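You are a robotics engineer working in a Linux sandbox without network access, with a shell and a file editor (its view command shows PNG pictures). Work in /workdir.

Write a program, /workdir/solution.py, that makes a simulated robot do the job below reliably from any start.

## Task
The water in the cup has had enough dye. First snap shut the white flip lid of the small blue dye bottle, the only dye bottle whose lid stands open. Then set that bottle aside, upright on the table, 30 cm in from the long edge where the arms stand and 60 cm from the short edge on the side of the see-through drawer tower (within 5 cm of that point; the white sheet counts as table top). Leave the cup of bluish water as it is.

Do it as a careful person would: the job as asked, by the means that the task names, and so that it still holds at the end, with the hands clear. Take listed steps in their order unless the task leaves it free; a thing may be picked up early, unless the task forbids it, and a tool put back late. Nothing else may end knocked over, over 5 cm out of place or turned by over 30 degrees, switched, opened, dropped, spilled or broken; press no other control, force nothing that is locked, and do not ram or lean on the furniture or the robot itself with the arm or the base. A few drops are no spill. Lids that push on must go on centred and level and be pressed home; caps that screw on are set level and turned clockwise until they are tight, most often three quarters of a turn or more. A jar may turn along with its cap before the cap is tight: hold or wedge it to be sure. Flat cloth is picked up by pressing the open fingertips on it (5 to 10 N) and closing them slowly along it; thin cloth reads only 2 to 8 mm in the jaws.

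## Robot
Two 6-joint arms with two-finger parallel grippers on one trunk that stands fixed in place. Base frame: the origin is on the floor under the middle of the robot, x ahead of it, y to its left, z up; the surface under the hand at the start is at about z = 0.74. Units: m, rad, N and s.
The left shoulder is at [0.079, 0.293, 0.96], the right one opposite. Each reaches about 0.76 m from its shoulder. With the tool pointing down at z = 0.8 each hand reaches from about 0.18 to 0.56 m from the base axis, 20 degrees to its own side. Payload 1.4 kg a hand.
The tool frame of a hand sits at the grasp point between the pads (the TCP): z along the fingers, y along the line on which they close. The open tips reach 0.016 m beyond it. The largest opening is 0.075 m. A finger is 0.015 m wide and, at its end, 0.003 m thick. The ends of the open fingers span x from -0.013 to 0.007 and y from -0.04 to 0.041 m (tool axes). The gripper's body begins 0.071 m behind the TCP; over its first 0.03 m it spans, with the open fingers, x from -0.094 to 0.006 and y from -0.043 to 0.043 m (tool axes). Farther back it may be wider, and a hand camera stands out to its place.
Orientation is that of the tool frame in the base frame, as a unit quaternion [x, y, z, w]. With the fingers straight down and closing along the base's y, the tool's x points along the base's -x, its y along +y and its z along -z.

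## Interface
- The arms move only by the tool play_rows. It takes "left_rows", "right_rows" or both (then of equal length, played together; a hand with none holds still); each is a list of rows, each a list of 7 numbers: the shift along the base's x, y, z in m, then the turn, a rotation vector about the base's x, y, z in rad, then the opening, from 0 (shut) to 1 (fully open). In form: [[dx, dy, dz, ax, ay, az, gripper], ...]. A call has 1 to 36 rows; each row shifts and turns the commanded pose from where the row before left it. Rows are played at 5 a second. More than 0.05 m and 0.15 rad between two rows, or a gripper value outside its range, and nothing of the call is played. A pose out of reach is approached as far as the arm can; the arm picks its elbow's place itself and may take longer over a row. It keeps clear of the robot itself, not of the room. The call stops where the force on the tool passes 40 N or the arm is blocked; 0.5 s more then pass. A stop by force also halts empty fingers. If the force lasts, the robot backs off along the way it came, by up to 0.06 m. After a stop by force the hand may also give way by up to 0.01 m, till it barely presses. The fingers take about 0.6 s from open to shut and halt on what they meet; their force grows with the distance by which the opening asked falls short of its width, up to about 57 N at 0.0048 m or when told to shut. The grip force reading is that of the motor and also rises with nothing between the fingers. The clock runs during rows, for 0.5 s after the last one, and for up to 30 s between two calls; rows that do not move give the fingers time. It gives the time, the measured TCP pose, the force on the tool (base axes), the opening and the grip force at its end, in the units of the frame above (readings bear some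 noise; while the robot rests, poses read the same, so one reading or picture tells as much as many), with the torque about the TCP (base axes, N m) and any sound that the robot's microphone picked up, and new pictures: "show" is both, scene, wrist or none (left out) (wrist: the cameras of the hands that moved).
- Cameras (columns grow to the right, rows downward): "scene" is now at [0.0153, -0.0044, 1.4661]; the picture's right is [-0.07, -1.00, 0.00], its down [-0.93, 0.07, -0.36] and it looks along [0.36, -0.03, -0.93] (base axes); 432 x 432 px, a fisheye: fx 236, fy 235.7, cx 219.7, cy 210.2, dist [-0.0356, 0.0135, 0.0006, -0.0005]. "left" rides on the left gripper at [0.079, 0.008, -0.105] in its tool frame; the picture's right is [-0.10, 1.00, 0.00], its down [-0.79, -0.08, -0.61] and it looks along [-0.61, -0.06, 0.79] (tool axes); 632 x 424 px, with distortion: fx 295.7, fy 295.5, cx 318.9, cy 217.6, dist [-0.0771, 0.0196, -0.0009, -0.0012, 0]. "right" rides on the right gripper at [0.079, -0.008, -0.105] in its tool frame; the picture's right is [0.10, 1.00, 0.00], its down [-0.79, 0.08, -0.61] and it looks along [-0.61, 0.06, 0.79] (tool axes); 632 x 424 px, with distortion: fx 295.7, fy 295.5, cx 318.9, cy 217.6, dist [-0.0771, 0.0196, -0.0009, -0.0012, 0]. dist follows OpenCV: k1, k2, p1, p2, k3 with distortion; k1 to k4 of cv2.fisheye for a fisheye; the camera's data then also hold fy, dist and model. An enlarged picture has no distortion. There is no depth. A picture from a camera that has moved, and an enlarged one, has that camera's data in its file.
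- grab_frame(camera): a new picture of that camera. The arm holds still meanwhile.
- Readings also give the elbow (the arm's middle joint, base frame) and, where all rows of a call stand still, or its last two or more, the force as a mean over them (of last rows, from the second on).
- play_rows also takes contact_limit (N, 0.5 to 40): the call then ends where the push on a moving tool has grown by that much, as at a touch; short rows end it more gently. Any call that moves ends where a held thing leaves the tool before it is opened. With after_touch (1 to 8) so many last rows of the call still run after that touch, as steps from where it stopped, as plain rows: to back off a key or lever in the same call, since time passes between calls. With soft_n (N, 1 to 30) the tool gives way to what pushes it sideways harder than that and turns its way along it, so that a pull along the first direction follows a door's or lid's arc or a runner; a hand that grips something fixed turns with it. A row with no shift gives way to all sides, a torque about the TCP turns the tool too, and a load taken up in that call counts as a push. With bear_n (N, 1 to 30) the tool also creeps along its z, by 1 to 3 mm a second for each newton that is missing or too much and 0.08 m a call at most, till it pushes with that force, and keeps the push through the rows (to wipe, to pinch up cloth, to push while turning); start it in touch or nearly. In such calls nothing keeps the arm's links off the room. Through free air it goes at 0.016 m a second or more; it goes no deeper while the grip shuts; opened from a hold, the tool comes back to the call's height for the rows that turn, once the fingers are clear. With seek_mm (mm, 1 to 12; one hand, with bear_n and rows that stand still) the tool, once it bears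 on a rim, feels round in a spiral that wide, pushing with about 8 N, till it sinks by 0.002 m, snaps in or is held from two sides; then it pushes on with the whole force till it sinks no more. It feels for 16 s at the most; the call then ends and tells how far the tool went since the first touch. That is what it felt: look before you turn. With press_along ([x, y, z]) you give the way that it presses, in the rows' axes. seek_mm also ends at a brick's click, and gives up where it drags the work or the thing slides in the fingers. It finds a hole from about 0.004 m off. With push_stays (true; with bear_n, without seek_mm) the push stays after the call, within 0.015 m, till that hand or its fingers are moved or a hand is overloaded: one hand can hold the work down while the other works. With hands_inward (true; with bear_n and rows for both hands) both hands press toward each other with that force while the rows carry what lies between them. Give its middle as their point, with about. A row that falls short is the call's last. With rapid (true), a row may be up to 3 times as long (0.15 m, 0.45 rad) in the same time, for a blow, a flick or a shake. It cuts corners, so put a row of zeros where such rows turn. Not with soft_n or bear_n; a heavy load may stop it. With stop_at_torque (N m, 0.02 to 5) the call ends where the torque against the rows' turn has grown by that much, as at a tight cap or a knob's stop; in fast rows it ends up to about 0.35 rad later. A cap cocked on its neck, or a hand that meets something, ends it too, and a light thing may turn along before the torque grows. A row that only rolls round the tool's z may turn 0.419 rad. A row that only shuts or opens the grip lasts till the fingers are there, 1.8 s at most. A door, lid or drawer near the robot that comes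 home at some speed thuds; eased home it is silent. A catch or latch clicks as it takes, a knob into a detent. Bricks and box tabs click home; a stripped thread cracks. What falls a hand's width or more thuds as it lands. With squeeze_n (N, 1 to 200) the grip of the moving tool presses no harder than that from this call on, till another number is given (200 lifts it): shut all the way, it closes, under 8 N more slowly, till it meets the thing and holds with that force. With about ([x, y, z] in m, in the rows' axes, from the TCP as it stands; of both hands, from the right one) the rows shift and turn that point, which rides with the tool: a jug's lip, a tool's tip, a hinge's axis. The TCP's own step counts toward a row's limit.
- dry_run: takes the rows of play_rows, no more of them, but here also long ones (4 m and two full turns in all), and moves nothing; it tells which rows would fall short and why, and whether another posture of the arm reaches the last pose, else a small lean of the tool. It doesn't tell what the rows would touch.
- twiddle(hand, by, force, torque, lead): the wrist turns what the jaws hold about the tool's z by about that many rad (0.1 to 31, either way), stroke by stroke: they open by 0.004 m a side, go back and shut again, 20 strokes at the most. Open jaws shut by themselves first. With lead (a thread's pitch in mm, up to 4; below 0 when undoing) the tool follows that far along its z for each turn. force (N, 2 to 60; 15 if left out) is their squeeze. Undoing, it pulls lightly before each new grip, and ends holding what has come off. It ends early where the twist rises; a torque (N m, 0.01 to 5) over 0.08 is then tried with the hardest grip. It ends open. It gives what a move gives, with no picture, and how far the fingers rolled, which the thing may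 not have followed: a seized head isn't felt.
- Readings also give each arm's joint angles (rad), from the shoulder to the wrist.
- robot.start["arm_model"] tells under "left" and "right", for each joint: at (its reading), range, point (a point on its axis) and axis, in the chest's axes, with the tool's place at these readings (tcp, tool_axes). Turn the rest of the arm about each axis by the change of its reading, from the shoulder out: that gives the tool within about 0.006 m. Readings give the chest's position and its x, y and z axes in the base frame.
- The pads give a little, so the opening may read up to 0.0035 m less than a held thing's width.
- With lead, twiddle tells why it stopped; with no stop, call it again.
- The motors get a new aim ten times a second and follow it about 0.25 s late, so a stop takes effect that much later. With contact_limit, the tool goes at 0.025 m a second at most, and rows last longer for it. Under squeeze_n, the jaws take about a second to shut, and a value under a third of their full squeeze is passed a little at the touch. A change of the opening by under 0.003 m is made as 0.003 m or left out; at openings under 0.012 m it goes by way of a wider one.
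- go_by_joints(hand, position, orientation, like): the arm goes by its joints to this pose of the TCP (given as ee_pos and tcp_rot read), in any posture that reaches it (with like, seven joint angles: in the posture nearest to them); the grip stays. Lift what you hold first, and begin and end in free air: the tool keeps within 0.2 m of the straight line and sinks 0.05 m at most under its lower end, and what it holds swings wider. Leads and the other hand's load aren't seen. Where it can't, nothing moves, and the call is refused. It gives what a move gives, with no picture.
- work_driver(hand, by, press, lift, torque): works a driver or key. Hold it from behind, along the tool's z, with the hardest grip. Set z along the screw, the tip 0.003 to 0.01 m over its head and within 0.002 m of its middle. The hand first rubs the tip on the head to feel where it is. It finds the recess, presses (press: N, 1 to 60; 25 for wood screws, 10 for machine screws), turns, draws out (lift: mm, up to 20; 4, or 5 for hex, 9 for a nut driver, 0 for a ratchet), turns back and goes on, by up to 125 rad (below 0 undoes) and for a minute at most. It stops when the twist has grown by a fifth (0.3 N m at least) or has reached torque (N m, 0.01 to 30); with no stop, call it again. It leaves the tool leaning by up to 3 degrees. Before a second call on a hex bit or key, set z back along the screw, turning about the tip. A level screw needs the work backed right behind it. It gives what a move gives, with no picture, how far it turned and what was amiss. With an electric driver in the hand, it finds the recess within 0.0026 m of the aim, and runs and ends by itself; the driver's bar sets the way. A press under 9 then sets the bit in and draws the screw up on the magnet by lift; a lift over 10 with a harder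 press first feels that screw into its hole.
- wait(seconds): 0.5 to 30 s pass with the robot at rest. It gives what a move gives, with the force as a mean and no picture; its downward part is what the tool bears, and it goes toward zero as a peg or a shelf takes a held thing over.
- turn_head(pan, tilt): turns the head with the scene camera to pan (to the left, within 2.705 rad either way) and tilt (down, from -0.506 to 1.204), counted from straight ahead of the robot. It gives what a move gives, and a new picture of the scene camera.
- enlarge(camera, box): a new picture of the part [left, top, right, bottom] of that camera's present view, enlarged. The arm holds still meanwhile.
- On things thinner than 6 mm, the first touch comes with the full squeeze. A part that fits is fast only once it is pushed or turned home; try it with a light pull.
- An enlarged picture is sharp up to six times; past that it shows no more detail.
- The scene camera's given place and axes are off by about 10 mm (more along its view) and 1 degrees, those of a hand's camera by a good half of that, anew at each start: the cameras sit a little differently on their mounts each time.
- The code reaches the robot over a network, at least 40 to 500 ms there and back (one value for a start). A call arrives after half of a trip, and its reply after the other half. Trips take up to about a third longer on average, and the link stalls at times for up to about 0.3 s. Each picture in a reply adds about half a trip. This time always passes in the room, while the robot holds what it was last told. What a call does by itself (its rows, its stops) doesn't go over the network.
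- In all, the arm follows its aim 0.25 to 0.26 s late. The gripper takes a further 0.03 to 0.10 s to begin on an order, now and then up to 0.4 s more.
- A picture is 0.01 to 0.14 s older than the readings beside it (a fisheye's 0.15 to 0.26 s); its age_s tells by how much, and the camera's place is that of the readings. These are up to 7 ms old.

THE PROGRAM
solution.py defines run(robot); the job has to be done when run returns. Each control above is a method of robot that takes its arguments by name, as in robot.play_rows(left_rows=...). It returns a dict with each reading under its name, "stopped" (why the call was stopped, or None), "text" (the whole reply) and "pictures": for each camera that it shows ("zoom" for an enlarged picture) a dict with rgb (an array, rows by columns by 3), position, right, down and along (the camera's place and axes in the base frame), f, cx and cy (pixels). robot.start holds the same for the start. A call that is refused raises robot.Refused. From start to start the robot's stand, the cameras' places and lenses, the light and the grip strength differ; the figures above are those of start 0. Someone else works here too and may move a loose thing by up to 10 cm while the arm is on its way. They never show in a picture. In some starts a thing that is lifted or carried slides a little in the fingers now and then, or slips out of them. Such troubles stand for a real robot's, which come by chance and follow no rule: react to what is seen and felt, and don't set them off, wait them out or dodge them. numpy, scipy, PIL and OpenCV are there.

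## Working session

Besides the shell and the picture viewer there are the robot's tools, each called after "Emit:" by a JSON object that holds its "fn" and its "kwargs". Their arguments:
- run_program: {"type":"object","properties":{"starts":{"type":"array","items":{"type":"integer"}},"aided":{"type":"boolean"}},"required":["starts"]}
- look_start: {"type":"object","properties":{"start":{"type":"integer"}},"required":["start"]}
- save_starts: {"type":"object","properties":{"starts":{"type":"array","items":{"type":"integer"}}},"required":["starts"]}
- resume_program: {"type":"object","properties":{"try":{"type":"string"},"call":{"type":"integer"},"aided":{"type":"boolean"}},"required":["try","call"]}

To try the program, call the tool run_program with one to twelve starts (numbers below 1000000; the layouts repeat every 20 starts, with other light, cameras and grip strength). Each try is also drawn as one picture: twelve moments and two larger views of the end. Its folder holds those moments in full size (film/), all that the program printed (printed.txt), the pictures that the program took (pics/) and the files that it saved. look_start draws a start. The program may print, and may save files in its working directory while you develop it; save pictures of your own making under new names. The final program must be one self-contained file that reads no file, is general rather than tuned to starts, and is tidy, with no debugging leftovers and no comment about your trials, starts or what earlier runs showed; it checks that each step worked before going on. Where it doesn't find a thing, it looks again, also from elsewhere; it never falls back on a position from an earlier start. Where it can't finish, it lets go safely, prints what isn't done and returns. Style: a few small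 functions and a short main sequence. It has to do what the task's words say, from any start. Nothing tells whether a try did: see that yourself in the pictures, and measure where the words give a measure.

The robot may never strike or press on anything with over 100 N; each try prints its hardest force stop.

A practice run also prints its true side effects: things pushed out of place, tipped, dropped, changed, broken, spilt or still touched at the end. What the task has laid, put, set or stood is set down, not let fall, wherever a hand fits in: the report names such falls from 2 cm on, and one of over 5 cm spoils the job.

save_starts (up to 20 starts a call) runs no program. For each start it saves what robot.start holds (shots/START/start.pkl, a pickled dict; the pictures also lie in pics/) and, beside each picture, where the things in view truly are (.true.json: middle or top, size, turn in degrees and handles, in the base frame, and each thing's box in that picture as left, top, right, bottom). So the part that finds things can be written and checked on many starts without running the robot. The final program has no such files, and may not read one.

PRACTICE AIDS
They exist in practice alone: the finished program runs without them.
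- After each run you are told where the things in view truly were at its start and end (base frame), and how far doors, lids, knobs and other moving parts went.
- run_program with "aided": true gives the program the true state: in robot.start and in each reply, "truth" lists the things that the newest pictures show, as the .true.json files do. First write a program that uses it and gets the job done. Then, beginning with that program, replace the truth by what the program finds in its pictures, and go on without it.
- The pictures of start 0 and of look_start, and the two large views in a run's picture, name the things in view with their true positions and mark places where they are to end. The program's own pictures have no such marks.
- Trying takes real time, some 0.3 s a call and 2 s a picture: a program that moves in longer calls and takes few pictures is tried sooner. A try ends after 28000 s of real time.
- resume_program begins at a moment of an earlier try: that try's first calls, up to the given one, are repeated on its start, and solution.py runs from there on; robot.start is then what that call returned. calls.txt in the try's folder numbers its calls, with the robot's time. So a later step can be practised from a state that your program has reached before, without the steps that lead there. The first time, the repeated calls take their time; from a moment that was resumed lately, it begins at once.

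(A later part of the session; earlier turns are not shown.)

Emit:
{"fn": "run_program", "kwargs": {"starts": [32,33,34,35,36,37,38,40,41,43,44,46]}}

```text
start 32: the program ran to its end; ended at 192 s after 104 calls; force stops 0; side effects: none; picture: runs/026_start32/film.png
truly, at the start (base frame, m): blue dye lid middle [0.35, 0.049, 0.816], turned to 150.0 degrees (shut 0.0, open 165.0); blue dye bottle middle [0.372, 0.06, 0.775], turned 118.0 degrees; table middle top [0.59, 0.145, 0.74], turned 90.0 degrees; rose scent vial middle [0.352, -0.006, 0.768], turned 115.0 degrees; bottle cap middle [0.372, 0.06, 0.805], turned 118.0 degrees; plastic cup middle [0.461, 0.128, 0.764], turned 90.0 degrees; vial cap middle [0.375, -0.3, 0.746], turned 90.0 degrees; small measuring spoon middle [0.418, 0.241, 0.745], turned 58.0 degrees; poster board middle [0.486, 0.144, 0.74], its own corners [[0.664, -0.135, 0.74], [0.664, 0.423, 0.74], [0.309, 0.424, 0.74], [0.308, -0.134, 0.74]], 100% lying open; big measuring spoon middle [0.495, 0.232, 0.751], turned 12.0 degrees; citric acid tub lid middle [0.352, -0.445, 0.824], turned 100.0 degrees; lamp head middle [0.546, 0.43, 1.025], turned to 0.2 degrees (shut 0.0, open 45.0); citric acid tub middle [0.352, -0.445, 0.784], turned 100.0 degrees; red dye lid middle [0.35, 0.505, 0.815], turned to -0.0 degrees (shut 0.0, open 165.0); glass mixing bowl middle [0.515, -0.435, 0.783], turned 90.0 degrees; red dye bottle middle [0.35, 0.505, 0.774], turned 78.0 degrees
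truly, at the end (base frame, m): blue dye lid middle [0.599, -0.032, 0.816], turned to -0.0 degrees (shut 0.0, open 165.0); blue dye bottle middle [0.599, -0.032, 0.775], turned 120.0 degrees; table middle top [0.59, 0.145, 0.74], turned 90.0 degrees; citric acid tub lid middle [0.352, -0.445, 0.824], turned 100.0 degrees; baking soda tub lid middle [0.358, -0.555, 0.824], turned 110.0 degrees; citric acid tub middle [0.352, -0.445, 0.784], turned 100.0 degrees; baking soda tub middle [0.358, -0.555, 0.784], turned 110.0 degrees; small measuring spoon middle [0.418, 0.241, 0.745], turned 58.0 degrees; vial cap middle [0.375, -0.3, 0.746], turned 90.0 degrees; lamp head middle [0.546, 0.43, 1.025], turned to 0.2 degrees (shut 0.0, open 45.0); glass mixing bowl middle [0.515, -0.435, 0.783], turned 90.0 degrees; plastic cup middle [0.462, 0.125, 0.764], turned 95.0 degrees; big measuring spoon middle [0.495, 0.232, 0.751], turned 12.0 degrees; green dye lid middle [0.35, 0.609, 0.815], turned to -0.0 degrees (shut 0.0, open 165.0); poster board middle [0.486, 0.144, 0.74], its own corners [[0.664, -0.135, 0.74], [0.664, 0.423, 0.74], [0.309, 0.424, 0.74], [0.308, -0.134, 0.74]], 100% lying open; rose scent vial middle [0.352, -0.006, 0.768], turned 115.0 degrees
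truly, parts that move: blue dye lid turns from 0 (shut) to 165 (open) degrees: 150 at the start, -0 to 150.1 on the way, -0 at the end; lamp head turns from 0 (shut) to 45 (open) degrees: 0.2 at the start, 0.2 to 0.2 on the way, 0.2 at the end; red dye lid turns from 0 (shut) to 165 (open) degrees: -0 at the start, -0 to -0 on the way, -0 at the end; yellow dye lid turns from 0 (shut) to 165 (open) degrees: -0 at the start, -0 to -0 on the way, -0 at the end; green dye lid turns from 0 (shut) to 165 (open) degrees: -0 at the start, -0 to -0 on the way, -0 at the end

start 33: the program ran to its end; ended at 160 s after 98 calls; force stops 0; side effects: none; picture: runs/026_start33/film.png
truly, at the start (base frame, m): blue dye lid middle [0.35, 0.049, 0.816], turned to 150.0 degrees (shut 0.0, open 165.0); blue dye bottle middle [0.372, 0.06, 0.775], turned 118.0 degrees; table middle top [0.59, 0.145, 0.74], turned 90.0 degrees; bottle cap middle [0.372, 0.06, 0.805], turned 118.0 degrees; plastic cup middle [0.461, 0.128, 0.764], turned 90.0 degrees; rose scent vial middle [0.352, -0.006, 0.768], turned 115.0 degrees; small measuring spoon middle [0.418, 0.241, 0.745], turned 58.0 degrees; poster board middle [0.486, 0.144, 0.74], its own corners [[0.664, -0.135, 0.74], [0.664, 0.423, 0.74], [0.309, 0.424, 0.74], [0.308, -0.134, 0.74]], 100% lying open; big measuring spoon middle [0.495, 0.232, 0.751], turned 12.0 degrees; vial cap middle [0.375, -0.3, 0.746], turned 90.0 degrees; lamp head middle [0.546, 0.43, 1.025], turned to 0.2 degrees (shut 0.0, open 45.0); citric acid tub lid middle [0.352, -0.445, 0.824], turned 100.0 degrees; citric acid tub middle [0.352, -0.445, 0.784], turned 100.0 degrees; glass mixing bowl middle [0.515, -0.435, 0.783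], turned 90.0 degrees; stir stick middle [0.71, 0.04, 0.741], turned -110.0 degrees
truly, at the end (base frame, m): blue dye lid middle [0.602, -0.034, 0.816], turned to -0.0 degrees (shut 0.0, open 165.0); blue dye bottle middle [0.601, -0.034, 0.775], turned 116.0 degrees; table middle top [0.59, 0.145, 0.74], turned 90.0 degrees; citric acid tub lid middle [0.352, -0.445, 0.824], turned 100.0 degrees; baking soda tub lid middle [0.358, -0.555, 0.824], turned 110.0 degrees; citric acid tub middle [0.352, -0.445, 0.784], turned 100.0 degrees; baking soda tub middle [0.358, -0.555, 0.784], turned 110.0 degrees; small measuring spoon middle [0.418, 0.241, 0.745], turned 58.0 degrees; vial cap middle [0.375, -0.3, 0.746], turned 90.0 degrees; lamp head middle [0.546, 0.43, 1.025], turned to 0.2 degrees (shut 0.0, open 45.0); glass mixing bowl middle [0.515, -0.435, 0.783], turned 90.0 degrees; plastic cup middle [0.458, 0.13, 0.764], turned 78.0 degrees; yellow dye bottle middle [0.358, 0.557, 0.774], turned 87.0 degrees; big measuring spoon middle [0.495, 0.232, 0.751], turned 12.0 degrees; poster board middle [0.486, 0.144, 0.74], its own corners [[0.664, -0.135, 0.74], [0.664, 0.423, 0.74], [0.309, 0.424, 0.74], [0.308, -0.134, 0.74]], 100% lying open; green dye bottle middle [0.35, 0.609, 0.774], turned 96.0 degrees
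truly, parts that move: blue dye lid turns from 0 (shut) to 165 (open) degrees: 150 at the start, -0 to 150 on the way, -0 at the end; lamp head turns from 0 (shut) to 45 (open) degrees: 0.2 at the start, 0.2 to 0.2 on the way, 0.2 at the end; red dye lid turns from 0 (shut) to 165 (open) degrees: -0 at the start, -0 to -0 on the way, -0 at the end; yellow dye lid turns from 0 (shut) to 165 (open) degrees: -0 at the start, -0 to -0 on the way, -0 at the end; green dye lid turns from 0 (shut) to 165 (open) degrees: -0 at the start, -0 to -0 on the way, -0 at the end

start 34: the program ran to its end; ended at 159 s after 100 calls; force stops 0; side effects: none; picture: runs/026_start34/film.png
truly, at the start (base frame, m): blue dye lid middle [0.35, 0.049, 0.816], turned to 150.0 degrees (shut 0.0, open 165.0); blue dye bottle middle [0.372, 0.06, 0.775], turned 118.0 degrees; table middle top [0.59, 0.145, 0.74], turned 90.0 degrees; small measuring spoon middle [0.418, 0.241, 0.745], turned 58.0 degrees; bottle cap middle [0.372, 0.06, 0.805], turned 118.0 degrees; plastic cup middle [0.461, 0.128, 0.764], turned 90.0 degrees; big measuring spoon middle [0.495, 0.232, 0.751], turned 12.0 degrees; rose scent vial middle [0.352, -0.006, 0.768], turned 115.0 degrees; poster board middle [0.486, 0.144, 0.74], its own corners [[0.664, -0.135, 0.74], [0.664, 0.423, 0.74], [0.309, 0.424, 0.74], [0.308, -0.134, 0.74]], 100% lying open; red dye lid middle [0.35, 0.505, 0.815], turned to -0.0 degrees (shut 0.0, open 165.0); bottle cap middle [0.35, 0.505, 0.805], turned 78.0 degrees; red dye bottle middle [0.35, 0.505, 0.774], turned 78.0 degrees; vial cap middle [0.375, -0.3, 0.746], turned 90.0 degrees; yellow dye bottle middle [0.358, 0.557, 0.774], turned 87.0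 degrees; citric acid tub lid middle [0.352, -0.445, 0.824], turned 100.0 degrees; citric acid tub middle [0.352, -0.445, 0.784], turned 100.0 degrees
truly, at the end (base frame, m): blue dye lid middle [0.601, -0.028, 0.816], turned to -0.0 degrees (shut 0.0, open 165.0); blue dye bottle middle [0.601, -0.028, 0.775], turned 121.0 degrees; table middle top [0.59, 0.145, 0.74], turned 90.0 degrees; citric acid tub lid middle [0.352, -0.445, 0.824], turned 100.0 degrees; baking soda tub lid middle [0.358, -0.555, 0.824], turned 110.0 degrees; citric acid tub middle [0.352, -0.445, 0.784], turned 100.0 degrees; baking soda tub middle [0.358, -0.555, 0.784], turned 110.0 degrees; small measuring spoon middle [0.418, 0.241, 0.745], turned 58.0 degrees; vial cap middle [0.375, -0.3, 0.746], turned 90.0 degrees; lamp head middle [0.546, 0.43, 1.025], turned to 0.2 degrees (shut 0.0, open 45.0); glass mixing bowl middle [0.515, -0.435, 0.783], turned 90.0 degrees; yellow dye bottle middle [0.358, 0.557, 0.774], turned 87.0 degrees; plastic cup middle [0.463, 0.129, 0.764], turned 99.0 degrees; big measuring spoon middle [0.495, 0.232, 0.751], turned 12.0 degrees; poster board middle [0.486, 0.144, 0.74], its own corners [[0.664, -0.135, 0.74], [0.664, 0.423, 0.74], [0.309, 0.424, 0.74], [0.308, -0.134, 0.74]], 100% lying open; rose scent vial middle [0.352, -0.006, 0.768], turned 115.0 degrees
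truly, parts that move: blue dye lid turns from 0 (shut) to 165 (open) degrees: 150 at the start, -0 to 150 on the way, -0 at the end; red dye lid turns from 0 (shut) to 165 (open) degrees: -0 at the start, -0 to -0 on the way, -0 at the end; yellow dye lid turns from 0 (shut) to 165 (open) degrees: -0 at the start, -0 to -0 on the way, -0 at the end; green dye lid turns from 0 (shut) to 165 (open) degrees: -0 at the start, -0 to -0 on the way, -0 at the end; lamp head turns from 0 (shut) to 45 (open) degrees: 0.2 at the start, 0.2 to 0.2 on the way, 0.2 at the end

start 35: the program ran to its end; ended at 168 s after 98 calls; force stops 0; side effects: none; picture: runs/026_start35/film.png
truly, at the start (base frame, m): blue dye lid middle [0.35, 0.049, 0.816], turned to 150.0 degrees (shut 0.0, open 165.0); blue dye bottle middle [0.372, 0.06, 0.775], turned 118.0 degrees; table middle top [0.59, 0.145, 0.74], turned 90.0 degrees; rose scent vial middle [0.352, -0.006, 0.768], turned 115.0 degrees; bottle cap middle [0.372, 0.06, 0.805], turned 118.0 degrees; small measuring spoon middle [0.418, 0.241, 0.745], turned 58.0 degrees; plastic cup middle [0.461, 0.128, 0.764], turned 90.0 degrees; poster board middle [0.486, 0.144, 0.74], its own corners [[0.664, -0.135, 0.74], [0.664, 0.423, 0.74], [0.309, 0.424, 0.74], [0.308, -0.134, 0.74]], 100% lying open; big measuring spoon middle [0.495, 0.232, 0.751], turned 12.0 degrees; vial cap middle [0.375, -0.3, 0.746], turned 90.0 degrees; lamp head middle [0.546, 0.43, 1.025], turned to 0.2 degrees (shut 0.0, open 45.0); red dye lid middle [0.35, 0.505, 0.815], turned to -0.0 degrees (shut 0.0, open 165.0); bottle cap middle [0.35, 0.505, 0.805], turned 78.0 degrees; red dye bottle middle [0.35, 0.505, 0.774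], turned 78.0 degrees; yellow dye lid middle [0.358, 0.557, 0.815], turned to -0.0 degrees (shut 0.0, open 165.0); yellow dye bottle middle [0.358, 0.557, 0.774], turned 87.0 degrees
truly, at the end (base frame, m): blue dye lid middle [0.599, -0.003, 0.816], turned to -0.0 degrees (shut 0.0, open 165.0); blue dye bottle middle [0.599, -0.003, 0.775], turned 124.0 degrees; table middle top [0.59, 0.145, 0.74], turned 90.0 degrees; citric acid tub lid middle [0.352, -0.445, 0.824], turned 100.0 degrees; baking soda tub lid middle [0.358, -0.555, 0.824], turned 110.0 degrees; citric acid tub middle [0.352, -0.445, 0.784], turned 100.0 degrees; baking soda tub middle [0.358, -0.555, 0.784], turned 110.0 degrees; small measuring spoon middle [0.418, 0.241, 0.745], turned 58.0 degrees; vial cap middle [0.375, -0.3, 0.746], turned 90.0 degrees; lamp head middle [0.546, 0.43, 1.025], turned to 0.2 degrees (shut 0.0, open 45.0); glass mixing bowl middle [0.515, -0.435, 0.783], turned 90.0 degrees; yellow dye bottle middle [0.358, 0.557, 0.774], turned 87.0 degrees; plastic cup middle [0.462, 0.131, 0.764], turned 94.0 degrees; big measuring spoon middle [0.495, 0.232, 0.751], turned 12.0 degrees; green dye lid middle [0.35, 0.609, 0.815], turned to -0.0 degrees (shut 0.0, open 165.0); poster board middle [0.486, 0.145, 0.74], its own corners [[0.664, -0.135, 0.74], [0.664, 0.423, 0.74], [0.309, 0.424, 0.74], [0.308, -0.134, 0.74]], 100% lying open
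truly, parts that move: blue dye lid turns from 0 (shut) to 165 (open) degrees: 150 at the start, -0 to 150.1 on the way, -0 at the end; lamp head turns from 0 (shut) to 45 (open) degrees: 0.2 at the start, 0.2 to 0.2 on the way, 0.2 at the end; red dye lid turns from 0 (shut) to 165 (open) degrees: -0 at the start, -0 to -0 on the way, -0 at the end; yellow dye lid turns from 0 (shut) to 165 (open) degrees: -0 at the start, -0 to -0 on the way, -0 at the end; green dye lid turns from 0 (shut) to 165 (open) degrees: -0 at the start, -0 to -0 on the way, -0 at the end

start 36: the program ran to its end; ended at 176 s after 96 calls; force stops 0; side effects: none; picture: runs/026_start36/film.png
truly, at the start (base frame, m): blue dye lid middle [0.35, 0.049, 0.816], turned to 150.0 degrees (shut 0.0, open 165.0); blue dye bottle middle [0.372, 0.06, 0.775], turned 118.0 degrees; table middle top [0.59, 0.145, 0.74], turned 90.0 degrees; bottle cap middle [0.372, 0.06, 0.805], turned 118.0 degrees; small measuring spoon middle [0.418, 0.241, 0.745], turned 58.0 degrees; plastic cup middle [0.461, 0.128, 0.764], turned 90.0 degrees; rose scent vial middle [0.352, -0.006, 0.768], turned 115.0 degrees; poster board middle [0.486, 0.144, 0.74], its own corners [[0.664, -0.135, 0.74], [0.664, 0.423, 0.74], [0.309, 0.424, 0.74], [0.308, -0.134, 0.74]], 100% lying open; big measuring spoon middle [0.495, 0.232, 0.751], turned 12.0 degrees; vial cap middle [0.375, -0.3, 0.746], turned 90.0 degrees; lamp head middle [0.546, 0.43, 1.025], turned to 0.2 degrees (shut 0.0, open 45.0); citric acid tub lid middle [0.352, -0.445, 0.824], turned 100.0 degrees; red dye bottle middle [0.35, 0.505, 0.774], turned 78.0 degrees; citric acid tub middle [0.352, -0.445, 0.784], turned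 100.0 degrees; glass mixing bowl middle [0.515, -0.435, 0.783], turned 90.0 degrees; stir stick middle [0.71, 0.04, 0.741], turned -110.0 degrees
truly, at the end (base frame, m): blue dye lid middle [0.595, -0.017, 0.816], turned to -0.0 degrees (shut 0.0, open 165.0); blue dye bottle middle [0.595, -0.018, 0.775], turned 127.0 degrees; table middle top [0.59, 0.145, 0.74], turned 90.0 degrees; citric acid tub lid middle [0.352, -0.445, 0.824], turned 100.0 degrees; baking soda tub lid middle [0.358, -0.555, 0.824], turned 110.0 degrees; citric acid tub middle [0.352, -0.445, 0.784], turned 100.0 degrees; baking soda tub middle [0.358, -0.555, 0.784], turned 110.0 degrees; small measuring spoon middle [0.418, 0.241, 0.745], turned 58.0 degrees; vial cap middle [0.375, -0.3, 0.746], turned 90.0 degrees; lamp head middle [0.546, 0.43, 1.025], turned to 0.2 degrees (shut 0.0, open 45.0); glass mixing bowl middle [0.515, -0.435, 0.783], turned 90.0 degrees; plastic cup middle [0.457, 0.134, 0.764], turned 84.0 degrees; yellow dye bottle middle [0.358, 0.557, 0.774], turned 87.0 degrees; big measuring spoon middle [0.495, 0.232, 0.751], turned 12.0 degrees; green dye lid middle [0.35, 0.609, 0.815], turned to -0.0 degrees (shut 0.0, open 165.0); poster board middle [0.486, 0.144, 0.74], its own corners [[0.664, -0.135, 0.74], [0.664, 0.423, 0.74], [0.309, 0.424, 0.74], [0.308, -0.134, 0.74]], 100% lying open
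truly, parts that move: blue dye lid turns from 0 (shut) to 165 (open) degrees: 150 at the start, -0 to 150.1 on the way, -0 at the end; lamp head turns from 0 (shut) to 45 (open) degrees: 0.2 at the start, 0.2 to 0.2 on the way, 0.2 at the end; red dye lid turns from 0 (shut) to 165 (open) degrees: -0 at the start, -0 to -0 on the way, -0 at the end; yellow dye lid turns from 0 (shut) to 165 (open) degrees: -0 at the start, -0 to -0 on the way, -0 at the end; green dye lid turns from 0 (shut) to 165 (open) degrees: -0 at the start, -0 to -0 on the way, -0 at the end

start 37: the program ran to its end; ended at 162 s after 98 calls; force stops 0; side effects: none; picture: runs/026_start37/film.png
truly, at the start (base frame, m): blue dye lid middle [0.35, 0.049, 0.816], turned to 150.0 degrees (shut 0.0, open 165.0); blue dye bottle middle [0.372, 0.06, 0.775], turned 118.0 degrees; table middle top [0.59, 0.145, 0.74], turned 90.0 degrees; bottle cap middle [0.372, 0.06, 0.805], turned 118.0 degrees; rose scent vial middle [0.352, -0.006, 0.768], turned 115.0 degrees; plastic cup middle [0.461, 0.128, 0.764], turned 90.0 degrees; small measuring spoon middle [0.418, 0.241, 0.745], turned 58.0 degrees; poster board middle [0.486, 0.144, 0.74], its own corners [[0.664, -0.135, 0.74], [0.664, 0.423, 0.74], [0.309, 0.424, 0.74], [0.308, -0.134, 0.74]], 100% lying open; big measuring spoon middle [0.495, 0.232, 0.751], turned 12.0 degrees; vial cap middle [0.375, -0.3, 0.746], turned 90.0 degrees; lamp head middle [0.546, 0.43, 1.025], turned to 0.2 degrees (shut 0.0, open 45.0); red dye bottle middle [0.35, 0.505, 0.774], turned 78.0 degrees; citric acid tub lid middle [0.352, -0.445, 0.824], turned 100.0 degrees
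truly, at the end (base frame, m): blue dye lid middle [0.607, -0.038, 0.816], turned to -0.0 degrees (shut 0.0, open 165.0); blue dye bottle middle [0.607, -0.038, 0.775], turned 118.0 degrees; table middle top [0.59, 0.145, 0.74], turned 90.0 degrees; citric acid tub lid middle [0.352, -0.445, 0.824], turned 100.0 degrees; baking soda tub lid middle [0.358, -0.555, 0.824], turned 110.0 degrees; citric acid tub middle [0.352, -0.445, 0.784], turned 100.0 degrees; baking soda tub middle [0.358, -0.555, 0.784], turned 110.0 degrees; small measuring spoon middle [0.418, 0.241, 0.745], turned 58.0 degrees; vial cap middle [0.375, -0.3, 0.746], turned 90.0 degrees; lamp head middle [0.546, 0.43, 1.025], turned to 0.2 degrees (shut 0.0, open 45.0); glass mixing bowl middle [0.515, -0.435, 0.783], turned 90.0 degrees; plastic cup middle [0.456, 0.138, 0.764], turned 71.0 degrees; yellow dye bottle middle [0.358, 0.557, 0.774], turned 87.0 degrees; big measuring spoon middle [0.495, 0.232, 0.751], turned 12.0 degrees; green dye lid middle [0.35, 0.609, 0.815], turned to -0.0 degrees (shut 0.0, open 165.0); poster board middle [0.486, 0.144, 0.74], its own corners [[0.664, -0.135, 0.74], [0.664, 0.423, 0.74], [0.309, 0.424, 0.74], [0.308, -0.134, 0.74]], 100% lying open
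truly, parts that move: blue dye lid turns from 0 (shut) to 165 (open) degrees: 150 at the start, -0 to 150 on the way, -0 at the end; lamp head turns from 0 (shut) to 45 (open) degrees: 0.2 at the start, 0.2 to 0.2 on the way, 0.2 at the end; red dye lid turns from 0 (shut) to 165 (open) degrees: -0 at the start, -0 to -0 on the way, -0 at the end; yellow dye lid turns from 0 (shut) to 165 (open) degrees: -0 at the start, -0 to -0 on the way, -0 at the end; green dye lid turns from 0 (shut) to 165 (open) degrees: -0 at the start, -0 to -0 on the way, -0 at the end

start 38: the program ran to its end; ended at 188 s after 110 calls; force stops 0; side effects: none; picture: runs/026_start38/film.png
truly, at the start (base frame, m): blue dye lid middle [0.35, 0.049, 0.816], turned to 150.0 degrees (shut 0.0, open 165.0); blue dye bottle middle [0.372, 0.06, 0.775], turned 118.0 degrees; table middle top [0.59, 0.145, 0.74], turned 90.0 degrees; bottle cap middle [0.372, 0.06, 0.805], turned 118.0 degrees; rose scent vial middle [0.352, -0.006, 0.768], turned 115.0 degrees; plastic cup middle [0.461, 0.128, 0.764], turned 90.0 degrees; small measuring spoon middle [0.418, 0.241, 0.745], turned 58.0 degrees; poster board middle [0.486, 0.144, 0.74], its own corners [[0.664, -0.135, 0.74], [0.664, 0.423, 0.74], [0.309, 0.424, 0.74], [0.308, -0.134, 0.74]], 100% lying open; big measuring spoon middle [0.495, 0.232, 0.751], turned 12.0 degrees; vial cap middle [0.375, -0.3, 0.746], turned 90.0 degrees; lamp head middle [0.546, 0.43, 1.025], turned to 0.2 degrees (shut 0.0, open 45.0); red dye bottle middle [0.35, 0.505, 0.774], turned 78.0 degrees; citric acid tub lid middle [0.352, -0.445, 0.824], turned 100.0 degrees; citric acid tub middle [0.352, -0.445, 0.784], turned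 100.0 degrees; stir stick middle [0.71, 0.04, 0.741], turned -110.0 degrees; glass mixing bowl middle [0.515, -0.435, 0.783], turned 90.0 degrees
truly, at the end (base frame, m): blue dye lid middle [0.605, -0.041, 0.816], turned to -0.0 degrees (shut 0.0, open 165.0); blue dye bottle middle [0.605, -0.041, 0.775], turned 123.0 degrees; table middle top [0.59, 0.145, 0.74], turned 90.0 degrees; citric acid tub lid middle [0.352, -0.445, 0.824], turned 100.0 degrees; baking soda tub lid middle [0.358, -0.555, 0.824], turned 110.0 degrees; citric acid tub middle [0.352, -0.445, 0.784], turned 100.0 degrees; baking soda tub middle [0.358, -0.555, 0.784], turned 110.0 degrees; small measuring spoon middle [0.418, 0.241, 0.745], turned 58.0 degrees; vial cap middle [0.375, -0.3, 0.746], turned 90.0 degrees; lamp head middle [0.546, 0.43, 1.025], turned to 0.2 degrees (shut 0.0, open 45.0); glass mixing bowl middle [0.515, -0.435, 0.783], turned 90.0 degrees; plastic cup middle [0.462, 0.13, 0.764], turned 107.0 degrees; big measuring spoon middle [0.495, 0.232, 0.751], turned 12.0 degrees; green dye lid middle [0.35, 0.609, 0.815], turned to -0.0 degrees (shut 0.0, open 165.0); poster board middle [0.486, 0.144, 0.74], its own corners [[0.664, -0.135, 0.74], [0.664, 0.423, 0.74], [0.309, 0.424, 0.74], [0.308, -0.134, 0.74]], 100% lying open; green dye bottle middle [0.35, 0.609, 0.774], turned 96.0 degrees
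truly, parts that move: blue dye lid turns from 0 (shut) to 165 (open) degrees: 150 at the start, -0 to 150.1 on the way, -0 at the end; lamp head turns from 0 (shut) to 45 (open) degrees: 0.2 at the start, 0.2 to 0.2 on the way, 0.2 at the end; red dye lid turns from 0 (shut) to 165 (open) degrees: -0 at the start, -0 to -0 on the way, -0 at the end; yellow dye lid turns from 0 (shut) to 165 (open) degrees: -0 at the start, -0 to -0 on the way, -0 at the end; green dye lid turns from 0 (shut) to 165 (open) degrees: -0 at the start, -0 to -0 on the way, -0 at the end

start 40: the program ran to its end; ended at 189 s after 110 calls; force stops 0; side effects: none; picture: runs/026_start40/film.png
truly, at the start (base frame, m): blue dye lid middle [0.3, 0.049, 0.816], turned to 150.0 degrees (shut 0.0, open 165.0); blue dye bottle middle [0.322, 0.06, 0.775], turned 118.0 degrees; table middle top [0.54, 0.145, 0.74], turned 90.0 degrees; bottle cap middle [0.322, 0.06, 0.805], turned 118.0 degrees; rose scent vial middle [0.302, -0.006, 0.768], turned 115.0 degrees; plastic cup middle [0.411, 0.128, 0.764], turned 90.0 degrees; small measuring spoon middle [0.368, 0.241, 0.745], turned 58.0 degrees; poster board middle [0.436, 0.144, 0.74], its own corners [[0.614, -0.135, 0.74], [0.614, 0.423, 0.74], [0.259, 0.424, 0.74], [0.258, -0.134, 0.74]], 100% lying open; vial cap middle [0.325, -0.3, 0.746], turned 90.0 degrees; big measuring spoon middle [0.445, 0.232, 0.751], turned 12.0 degrees; lamp head middle [0.496, 0.43, 1.025], turned to 0.2 degrees (shut 0.0, open 45.0); citric acid tub lid middle [0.302, -0.445, 0.824], turned 100.0 degrees; citric acid tub middle [0.302, -0.445, 0.784], turned 100.0 degrees; glass mixing bowl middle [0.465, -0.435, 0.783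], turned 90.0 degrees; red dye bottle middle [0.3, 0.505, 0.774], turned 78.0 degrees; stir stick middle [0.66, 0.04, 0.741], turned -110.0 degrees
truly, at the end (base frame, m): blue dye lid middle [0.553, 0.002, 0.816], turned to -0.0 degrees (shut 0.0, open 165.0); blue dye bottle middle [0.552, 0.002, 0.775], turned 118.0 degrees; table middle top [0.54, 0.145, 0.74], turned 90.0 degrees; citric acid tub lid middle [0.302, -0.445, 0.824], turned 100.0 degrees; baking soda tub lid middle [0.308, -0.555, 0.824], turned 110.0 degrees; citric acid tub middle [0.302, -0.445, 0.784], turned 100.0 degrees; baking soda tub middle [0.308, -0.555, 0.784], turned 110.0 degrees; red dye lid middle [0.3, 0.505, 0.815], turned to -0.0 degrees (shut 0.0, open 165.0); small measuring spoon middle [0.368, 0.241, 0.745], turned 58.0 degrees; vial cap middle [0.325, -0.3, 0.746], turned 90.0 degrees; glass mixing bowl middle [0.465, -0.435, 0.783], turned 90.0 degrees; red dye bottle middle [0.3, 0.505, 0.774], turned 78.0 degrees; plastic cup middle [0.412, 0.129, 0.764], turned 98.0 degrees; big measuring spoon middle [0.445, 0.232, 0.751], turned 12.0 degrees; yellow dye bottle middle [0.308, 0.557, 0.774], turned 87.0 degrees; poster board middle [0.436, 0.144, 0.74], its own corners [[0.614, -0.135, 0.74], [0.614, 0.423, 0.74], [0.259, 0.424, 0.74], [0.258, -0.134, 0.74]], 100% lying open
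truly, parts that move: blue dye lid turns from 0 (shut) to 165 (open) degrees: 150 at the start, -0 to 150.1 on the way, -0 at the end; lamp head turns from 0 (shut) to 45 (open) degrees: 0.2 at the start, 0.2 to 0.2 on the way, 0.2 at the end; red dye lid turns from 0 (shut) to 165 (open) degrees: -0 at the start, -0 to -0 on the way, -0 at the end; yellow dye lid turns from 0 (shut) to 165 (open) degrees: -0 at the start, -0 to -0 on the way, -0 at the end; green dye lid turns from 0 (shut) to 165 (open) degrees: -0 at the start, -0 to -0 on the way, -0 at the end; lamp button slides from 0 (shut) to 2 (open) mm: -0 at the start, -0 to -0 on the way, -0 at the end

start 41: the program ran to its end; ended at 164 s after 100 calls; force stops 0; side effects: none; picture: runs/026_start41/film.png
truly, at the start (base frame, m): blue dye lid middle [0.3, -0.001, 0.816], turned to 150.0 degrees (shut 0.0, open 165.0); blue dye bottle middle [0.322, 0.01, 0.775], turned 118.0 degrees; table middle top [0.54, 0.095, 0.74], turned 90.0 degrees; bottle cap middle [0.322, 0.01, 0.805], turned 118.0 degrees; rose scent vial middle [0.302, -0.055, 0.768], turned 115.0 degrees; plastic cup middle [0.411, 0.078, 0.764], turned 90.0 degrees; small measuring spoon middle [0.368, 0.191, 0.745], turned 58.0 degrees; poster board middle [0.436, 0.095, 0.74], its own corners [[0.614, -0.184, 0.74], [0.614, 0.373, 0.74], [0.259, 0.374, 0.74], [0.258, -0.184, 0.74]], 100% lying open; big measuring spoon middle [0.445, 0.182, 0.751], turned 12.0 degrees; lamp head middle [0.496, 0.38, 1.025], turned to 0.2 degrees (shut 0.0, open 45.0); vial cap middle [0.325, -0.35, 0.746], turned 90.0 degrees; red dye lid middle [0.3, 0.455, 0.815], turned to -0.0 degrees (shut 0.0, open 165.0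); bottle cap middle [0.3, 0.455, 0.805], turned 78.0 degrees; red dye bottle middle [0.3, 0.455, 0.774], turned 78.0 degrees; citric acid tub lid middle [0.302, -0.495, 0.824], turned 100.0 degrees
truly, at the end (base frame, m): blue dye lid middle [0.556, -0.082, 0.816], turned to -0.0 degrees (shut 0.0, open 165.0); blue dye bottle middle [0.555, -0.083, 0.775], turned 119.0 degrees; table middle top [0.54, 0.095, 0.74], turned 90.0 degrees; citric acid tub lid middle [0.302, -0.495, 0.824], turned 100.0 degrees; citric acid tub middle [0.302, -0.495, 0.784], turned 100.0 degrees; baking soda tub lid middle [0.308, -0.605, 0.824], turned 110.0 degrees; baking soda tub middle [0.308, -0.605, 0.784], turned 110.0 degrees; lamp head middle [0.496, 0.38, 1.025], turned to 0.2 degrees (shut 0.0, open 45.0); red dye bottle middle [0.3, 0.455, 0.774], turned 78.0 degrees; vial cap middle [0.325, -0.35, 0.746], turned 90.0 degrees; yellow dye lid middle [0.308, 0.507, 0.815], turned to -0.0 degrees (shut 0.0, open 165.0); small measuring spoon middle [0.368, 0.191, 0.745], turned 58.0 degrees; yellow dye bottle middle [0.308, 0.507, 0.774], turned 87.0 degrees; glass mixing bowl middle [0.465, -0.485, 0.783], turned 90.0 degrees; green dye bottle middle [0.3, 0.559, 0.774], turned 96.0 degrees; big measuring spoon middle [0.445, 0.182, 0.751], turned 12.0 degrees
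truly, parts that move: blue dye lid turns from 0 (shut) to 165 (open) degrees: 150 at the start, -0 to 150.1 on the way, -0 at the end; lamp head turns from 0 (shut) to 45 (open) degrees: 0.2 at the start, 0.2 to 0.2 on the way, 0.2 at the end; red dye lid turns from 0 (shut) to 165 (open) degrees: -0 at the start, -0 to -0 on the way, -0 at the end; yellow dye lid turns from 0 (shut) to 165 (open) degrees: -0 at the start, -0 to -0 on the way, -0 at the end; green dye lid turns from 0 (shut) to 165 (open) degrees: -0 at the start, -0 to -0 on the way, -0 at the end

start 43: the program ran to its end; ended at 164 s after 99 calls; force stops 0; side effects: none; picture: runs/026_start43/film.png
truly, at the start (base frame, m): blue dye lid middle [0.3, 0.049, 0.816], turned to 150.0 degrees (shut 0.0, open 165.0); blue dye bottle middle [0.322, 0.06, 0.775], turned 118.0 degrees; table middle top [0.54, 0.145, 0.74], turned 90.0 degrees; small measuring spoon middle [0.368, 0.241, 0.745], turned 58.0 degrees; big measuring spoon middle [0.445, 0.232, 0.751], turned 12.0 degrees; lamp head middle [0.496, 0.43, 1.025], turned to 0.2 degrees (shut 0.0, open 45.0); plastic cup middle [0.411, 0.128, 0.764], turned 90.0 degrees; bottle cap middle [0.322, 0.06, 0.805], turned 118.0 degrees; poster board middle [0.436, 0.144, 0.74], its own corners [[0.614, -0.135, 0.74], [0.614, 0.423, 0.74], [0.259, 0.424, 0.74], [0.258, -0.134, 0.74]], 100% lying open; rose scent vial middle [0.302, -0.006, 0.768], turned 115.0 degrees; red dye lid middle [0.3, 0.505, 0.815], turned to -0.0 degrees (shut 0.0, open 165.0); vial cap middle [0.325, -0.3, 0.746], turned 90.0 degrees; red dye bottle middle [0.3, 0.505, 0.774], turned 78.0 degrees; yellow dye bottle middle [0.308, 0.557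, 0.774], turned 87.0 degrees; citric acid tub lid middle [0.302, -0.445, 0.824], turned 100.0 degrees; citric acid tub middle [0.302, -0.445, 0.784], turned 100.0 degrees
truly, at the end (base frame, m): blue dye lid middle [0.556, -0.013, 0.816], turned to -0.0 degrees (shut 0.0, open 165.0); blue dye bottle middle [0.555, -0.013, 0.775], turned 119.0 degrees; table middle top [0.54, 0.145, 0.74], turned 90.0 degrees; citric acid tub lid middle [0.302, -0.445, 0.824], turned 100.0 degrees; baking soda tub lid middle [0.308, -0.555, 0.824], turned 110.0 degrees; citric acid tub middle [0.302, -0.445, 0.784], turned 100.0 degrees; baking soda tub middle [0.308, -0.555, 0.784], turned 110.0 degrees; red dye lid middle [0.3, 0.505, 0.815], turned to -0.0 degrees (shut 0.0, open 165.0); small measuring spoon middle [0.368, 0.241, 0.745], turned 58.0 degrees; vial cap middle [0.325, -0.3, 0.746], turned 90.0 degrees; red dye bottle middle [0.3, 0.505, 0.774], turned 78.0 degrees; glass mixing bowl middle [0.465, -0.435, 0.783], turned 90.0 degrees; big measuring spoon middle [0.445, 0.232, 0.751], turned 12.0 degrees; plastic cup middle [0.412, 0.126, 0.764], turned 112.0 degrees; yellow dye bottle middle [0.308, 0.557, 0.774], turned 87.0 degrees; poster board middle [0.436, 0.144, 0.74], its own corners [[0.614, -0.135, 0.74], [0.614, 0.423, 0.74], [0.259, 0.424, 0.74], [0.258, -0.134, 0.74]], 100% lying open
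truly, parts that move: blue dye lid turns from 0 (shut) to 165 (open) degrees: 150 at the start, -0 to 150.1 on the way, -0 at the end; lamp head turns from 0 (shut) to 45 (open) degrees: 0.2 at the start, 0.2 to 0.2 on the way, 0.2 at the end; red dye lid turns from 0 (shut) to 165 (open) degrees: -0 at the start, -0 to -0 on the way, -0 at the end; yellow dye lid turns from 0 (shut) to 165 (open) degrees: -0 at the start, -0 to -0 on the way, -0 at the end; green dye lid turns from 0 (shut) to 165 (open) degrees: -0 at the start, -0 to -0 on the way, -0 at the end

start 44: the program ran to its end; ended at 216 s after 108 calls; force stops 0; side effects: none; picture: runs/026_start44/film.png
truly, at the start (base frame, m): blue dye lid middle [0.3, -0.001, 0.816], turned to 150.0 degrees (shut 0.0, open 165.0); blue dye bottle middle [0.322, 0.01, 0.775], turned 118.0 degrees; table middle top [0.54, 0.095, 0.74], turned 90.0 degrees; bottle cap middle [0.322, 0.01, 0.805], turned 118.0 degrees; plastic cup middle [0.411, 0.078, 0.764], turned 90.0 degrees; small measuring spoon middle [0.368, 0.191, 0.745], turned 58.0 degrees; rose scent vial middle [0.302, -0.055, 0.768], turned 115.0 degrees; poster board middle [0.436, 0.095, 0.74], its own corners [[0.614, -0.184, 0.74], [0.614, 0.373, 0.74], [0.259, 0.374, 0.74], [0.258, -0.184, 0.74]], 100% lying open; big measuring spoon middle [0.445, 0.182, 0.751], turned 12.0 degrees; lamp head middle [0.496, 0.38, 1.025], turned to 0.2 degrees (shut 0.0, open 45.0); vial cap middle [0.325, -0.35, 0.746], turned 90.0 degrees; stir stick middle [0.66, -0.01, 0.741], turned -110.0 degrees; citric acid tub lid middle [0.302, -0.495, 0.824], turned 100.0 degrees; spare cup middle [0.72, 0.11, 0.763], turned 90.0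 degrees
truly, at the end (base frame, m): blue dye lid middle [0.557, -0.085, 0.816], turned to -0.0 degrees (shut 0.0, open 165.0); blue dye bottle middle [0.556, -0.085, 0.775], turned 117.0 degrees; table middle top [0.54, 0.095, 0.74], turned 90.0 degrees; citric acid tub lid middle [0.302, -0.495, 0.824], turned 100.0 degrees; citric acid tub middle [0.302, -0.495, 0.784], turned 100.0 degrees; baking soda tub lid middle [0.308, -0.605, 0.824], turned 110.0 degrees; baking soda tub middle [0.308, -0.605, 0.784], turned 110.0 degrees; lamp head middle [0.496, 0.38, 1.025], turned to 0.2 degrees (shut 0.0, open 45.0); red dye bottle middle [0.3, 0.455, 0.774], turned 78.0 degrees; vial cap middle [0.325, -0.35, 0.746], turned 90.0 degrees; yellow dye lid middle [0.308, 0.507, 0.815], turned to -0.0 degrees (shut 0.0, open 165.0); small measuring spoon middle [0.368, 0.191, 0.745], turned 58.0 degrees; glass mixing bowl middle [0.465, -0.485, 0.783], turned 90.0 degrees; yellow dye bottle middle [0.308, 0.507, 0.774], turned 87.0 degrees; green dye bottle middle [0.3, 0.559, 0.774], turned 96.0 degrees; big measuring spoon middle [0.445, 0.182, 0.751], turned 12.0 degrees
truly, parts that move: blue dye lid turns from 0 (shut) to 165 (open) degrees: 150 at the start, -0 to 150.1 on the way, -0 at the end; lamp head turns from 0 (shut) to 45 (open) degrees: 0.2 at the start, 0.2 to 0.2 on the way, 0.2 at the end; lamp button slides from 0 (shut) to 2 (open) mm: -0 at the start, -0 to -0 on the way, -0 at the end; red dye lid turns from 0 (shut) to 165 (open) degrees: -0 at the start, -0 to -0 on the way, -0 at the end; yellow dye lid turns from 0 (shut) to 165 (open) degrees: -0 at the start, -0 to -0 on the way, -0 at the end; green dye lid turns from 0 (shut) to 165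 (open) degrees: -0 at the start, -0 to -0 on the way, -0 at the end

start 46: the program ran to its end; ended at 156 s after 96 calls; force stops 0; side effects: none; picture: runs/026_start46/film.png
truly, at the start (base frame, m): blue dye lid middle [0.3, -0.001, 0.816], turned to 150.0 degrees (shut 0.0, open 165.0); blue dye bottle middle [0.322, 0.01, 0.775], turned 118.0 degrees; table middle top [0.54, 0.095, 0.74], turned 90.0 degrees; bottle cap middle [0.322, 0.01, 0.805], turned 118.0 degrees; rose scent vial middle [0.302, -0.056, 0.768], turned 115.0 degrees; small measuring spoon middle [0.368, 0.191, 0.745], turned 58.0 degrees; plastic cup middle [0.411, 0.078, 0.764], turned 90.0 degrees; poster board middle [0.436, 0.094, 0.74], its own corners [[0.614, -0.185, 0.74], [0.614, 0.373, 0.74], [0.259, 0.374, 0.74], [0.258, -0.184, 0.74]], 100% lying open; lamp head middle [0.496, 0.38, 1.025], turned to 0.2 degrees (shut 0.0, open 45.0); big measuring spoon middle [0.445, 0.182, 0.751], turned 12.0 degrees; vial cap middle [0.325, -0.35, 0.746], turned 90.0 degrees; red dye lid middle [0.3, 0.455, 0.815], turned to -0.0 degrees (shut 0.0, open 165.0); bottle cap middle [0.3, 0.455, 0.805], turned 78.0 degrees; citric acid tub lid middle [0.302, -0.495, 0.824], turned 100.0 degrees; red dye bottle middle [0.3, 0.455, 0.774], turned 78.0 degrees; citric acid tub middle [0.302, -0.495, 0.784], turned 100.0 degrees
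truly, at the end (base frame, m): blue dye lid middle [0.554, -0.085, 0.816], turned to -0.0 degrees (shut 0.0, open 165.0); blue dye bottle middle [0.553, -0.085, 0.775], turned 121.0 degrees; table middle top [0.54, 0.095, 0.74], turned 90.0 degrees; citric acid tub lid middle [0.302, -0.495, 0.824], turned 100.0 degrees; citric acid tub middle [0.302, -0.495, 0.784], turned 100.0 degrees; baking soda tub lid middle [0.308, -0.605, 0.824], turned 110.0 degrees; baking soda tub middle [0.308, -0.605, 0.784], turned 110.0 degrees; lamp head middle [0.496, 0.38, 1.025], turned to 0.2 degrees (shut 0.0, open 45.0); vial cap middle [0.325, -0.35, 0.746], turned 90.0 degrees; red dye bottle middle [0.3, 0.455, 0.774], turned 78.0 degrees; yellow dye lid middle [0.308, 0.507, 0.815], turned to -0.0 degrees (shut 0.0, open 165.0); small measuring spoon middle [0.368, 0.191, 0.745], turned 58.0 degrees; glass mixing bowl middle [0.465, -0.485, 0.783], turned 90.0 degrees; yellow dye bottle middle [0.308, 0.507, 0.774], turned 87.0 degrees; big measuring spoon middle [0.445, 0.182, 0.751], turned 12.0 degrees; green dye bottle middle [0.3, 0.559, 0.774], turned 96.0 degrees
truly, parts that move: blue dye lid turns from 0 (shut) to 165 (open) degrees: 150 at the start, -0 to 150.1 on the way, -0 at the end; lamp head turns from 0 (shut) to 45 (open) degrees: 0.2 at the start, 0.2 to 0.2 on the way, 0.2 at the end; red dye lid turns from 0 (shut) to 165 (open) degrees: -0 at the start, -0 to -0 on the way, -0 at the end; yellow dye lid turns from 0 (shut) to 165 (open) degrees: -0 at the start, -0 to -0 on the way, -0 at the end; green dye lid turns from 0 (shut) to 165 (open) degrees: -0 at the start, -0 to -0 on the way, -0 at the end
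```

```bash
cd /workdir && diff <(grep -v '# dbg$' old/solution_020.py | sed -n '/^class Head/,/^class Hand/p') <(sed -n '/^class Head/,/^class Hand/p' solution.py); diff <(grep -v '# dbg$' old/solution_020.py | sed -n '/^def goal_on_table/,/^    return turn/p') <(sed -n '/^def goal_on_table/,/^    return turn/p' solution.py); ls runs/026_start38 runs/026_start38/pics | head -80; cat runs/026_start38/pics/*scene.json | head -c 1500; for s in 32 33 34 35 36 37 38 40 41 43 44 46; do wc -c runs/026_start$s/printed.txt; done
```

```text
5c5
<         self.robot, self.goal = robot, None
---
>         self.robot, self.view, self.goal = robot, None, None
15c15
<         return pose, share
---
>         return np.r_[pose[:6], 0], share
18c18
<         """Go over the table piece by piece. Gives the plain view and the bottle's pose in it."""
---
>         """Go over the table piece by piece. Gives the bottle's pose as it appears."""
22c22
<             view = self.robot.turn_head(pan=pan, tilt=1.2)['pictures']['scene']
---
>             self.view = self.robot.turn_head(pan=pan, tilt=1.2)['pictures']['scene']
25c25
<                 cam = zoom(self.robot, 'scene', view, guess[:3] - 25 * MM * UP, 38)
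---
>                 cam = zoom(self.robot, 'scene', self.view, guess[:3] - 25 * MM * UP, 38)
28c28
<                     return view, pose
---
>                     return pose
33c33
<         view, pose = self.search()
---
>         pose = self.search()
35,36c35,36
<             self.goal = goal_on_table(view, pose[2] - CAP_HEIGHT)
<         sight = pose[:3] - view['position']
---
>             self.goal = goal_on_table(self.view, pose[2] - CAP_HEIGHT)
>         sight = pose[:3] - self.view['position']
39a40,44
> 
>     def route_to(self, places):
>         """A clear route from where the bottle was just seen to the handiest of some places."""
>         height = self.goal[2]
>         return clear_route(self.view, np.r_[self.expected, height], [np.r_[place, height] for place in places])
runs/026_start38:
calls.txt
film
film.png
pics
printed.txt
solution.py

runs/026_start38/pics:
000_left.json
000_left.png
000_right.json
000_right.png
000_scene.json
000_scene.png
002_left.json
002_left.png
003_zoom.json
003_zoom.png
005_right.json
005_right.png
007_zoom.json
007_zoom.png
012_scene.json
012_scene.png
013_zoom.json
013_zoom.png
019_left.json
019_left.png
020_zoom.json
020_zoom.png
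025_left.json
025_left.png
026_zoom.json
026_zoom.png
031_left.json
031_left.png
032_zoom.json
032_zoom.png
038_left.json
038_left.png
039_zoom.json
039_zoom.png
047_right.json
047_right.png
048_zoom.json
048_zoom.png
054_right.json
054_right.png
055_zoom.json
055_zoom.png
074_right.json
074_right.png
075_zoom.json
075_zoom.png
087_scene.json
087_scene.png
088_zoom.json
088_zoom.png
092_right.json
092_right.png
093_zoom.json
093_zoom.png
097_right.json
097_right.png
098_zoom.json
098_zoom.png
101_right.json
101_right.png
102_zoom.json
102_zoom.png
133_scene.json
133_scene.png
134_zoom.json
134_zoom.png
{"position": [0.0302, 0.0058, 1.4787], "right": [0.0747, -0.9972, 0.0], "down": [-0.8486, -0.0636, -0.5252], "along": [0.5237, 0.0392, -0.851], "f": 236.0, "cx": 219.7, "cy": 210.2, "fy": 235.7, "dist": [-0.0356, 0.0135, 0.0006, -0.0005], "model": "fisheye", "age_s": 0.167}{"position": [0.0153, -0.0, 1.4661], "right": [-0.0014, -1.0, 0.0], "down": [-0.932, 0.0013, -0.3624], "along": [0.3624, -0.0005, -0.932], "f": 236.0, "cx": 219.7, "cy": 210.2, "fy": 235.7, "dist": [-0.0356, 0.0135, 0.0006, -0.0005], "model": "fisheye", "age_s": 0.184}{"position": [0.0153, -0.0, 1.4661], "right": [-0.0015, -1.0, 0.0], "down": [-0.9321, 0.0014, -0.3623], "along": [0.3623, -0.0005, -0.9321], "f": 236.0, "cx": 219.7, "cy": 210.2, "fy": 235.7, "dist": [-0.0356, 0.0135, 0.0006, -0.0005], "model": "fisheye", "age_s": 0.171}{"position": [0.0153, -0.0, 1.4661], "right": [-0.0015, -1.0, 0.0], "down": [-0.9321, 0.0014, -0.3623], "along": [0.3623, -0.0005, -0.9321], "f": 236.0, "cx": 219.7, "cy": 210.2, "fy": 235.7, "dist": [-0.0356, 0.0135, 0.0006, -0.0005], "model": "fisheye", "age_s": 0.169}0 runs/026_start32/printed.txt
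0 runs/026_start33/printed.txt
0 runs/026_start34/printed.txt
0 runs/026_start35/printed.txt
0 runs/026_start36/printed.txt
0 runs/026_start37/printed.txt
0 runs/026_start38/printed.txt
0 runs/026_start40/printed.txt
0 runs/026_start41/printed.txt
0 runs/026_start43/printed.txt
0 runs/026_start44/printed.txt
0 runs/026_start46/printed.txt
```

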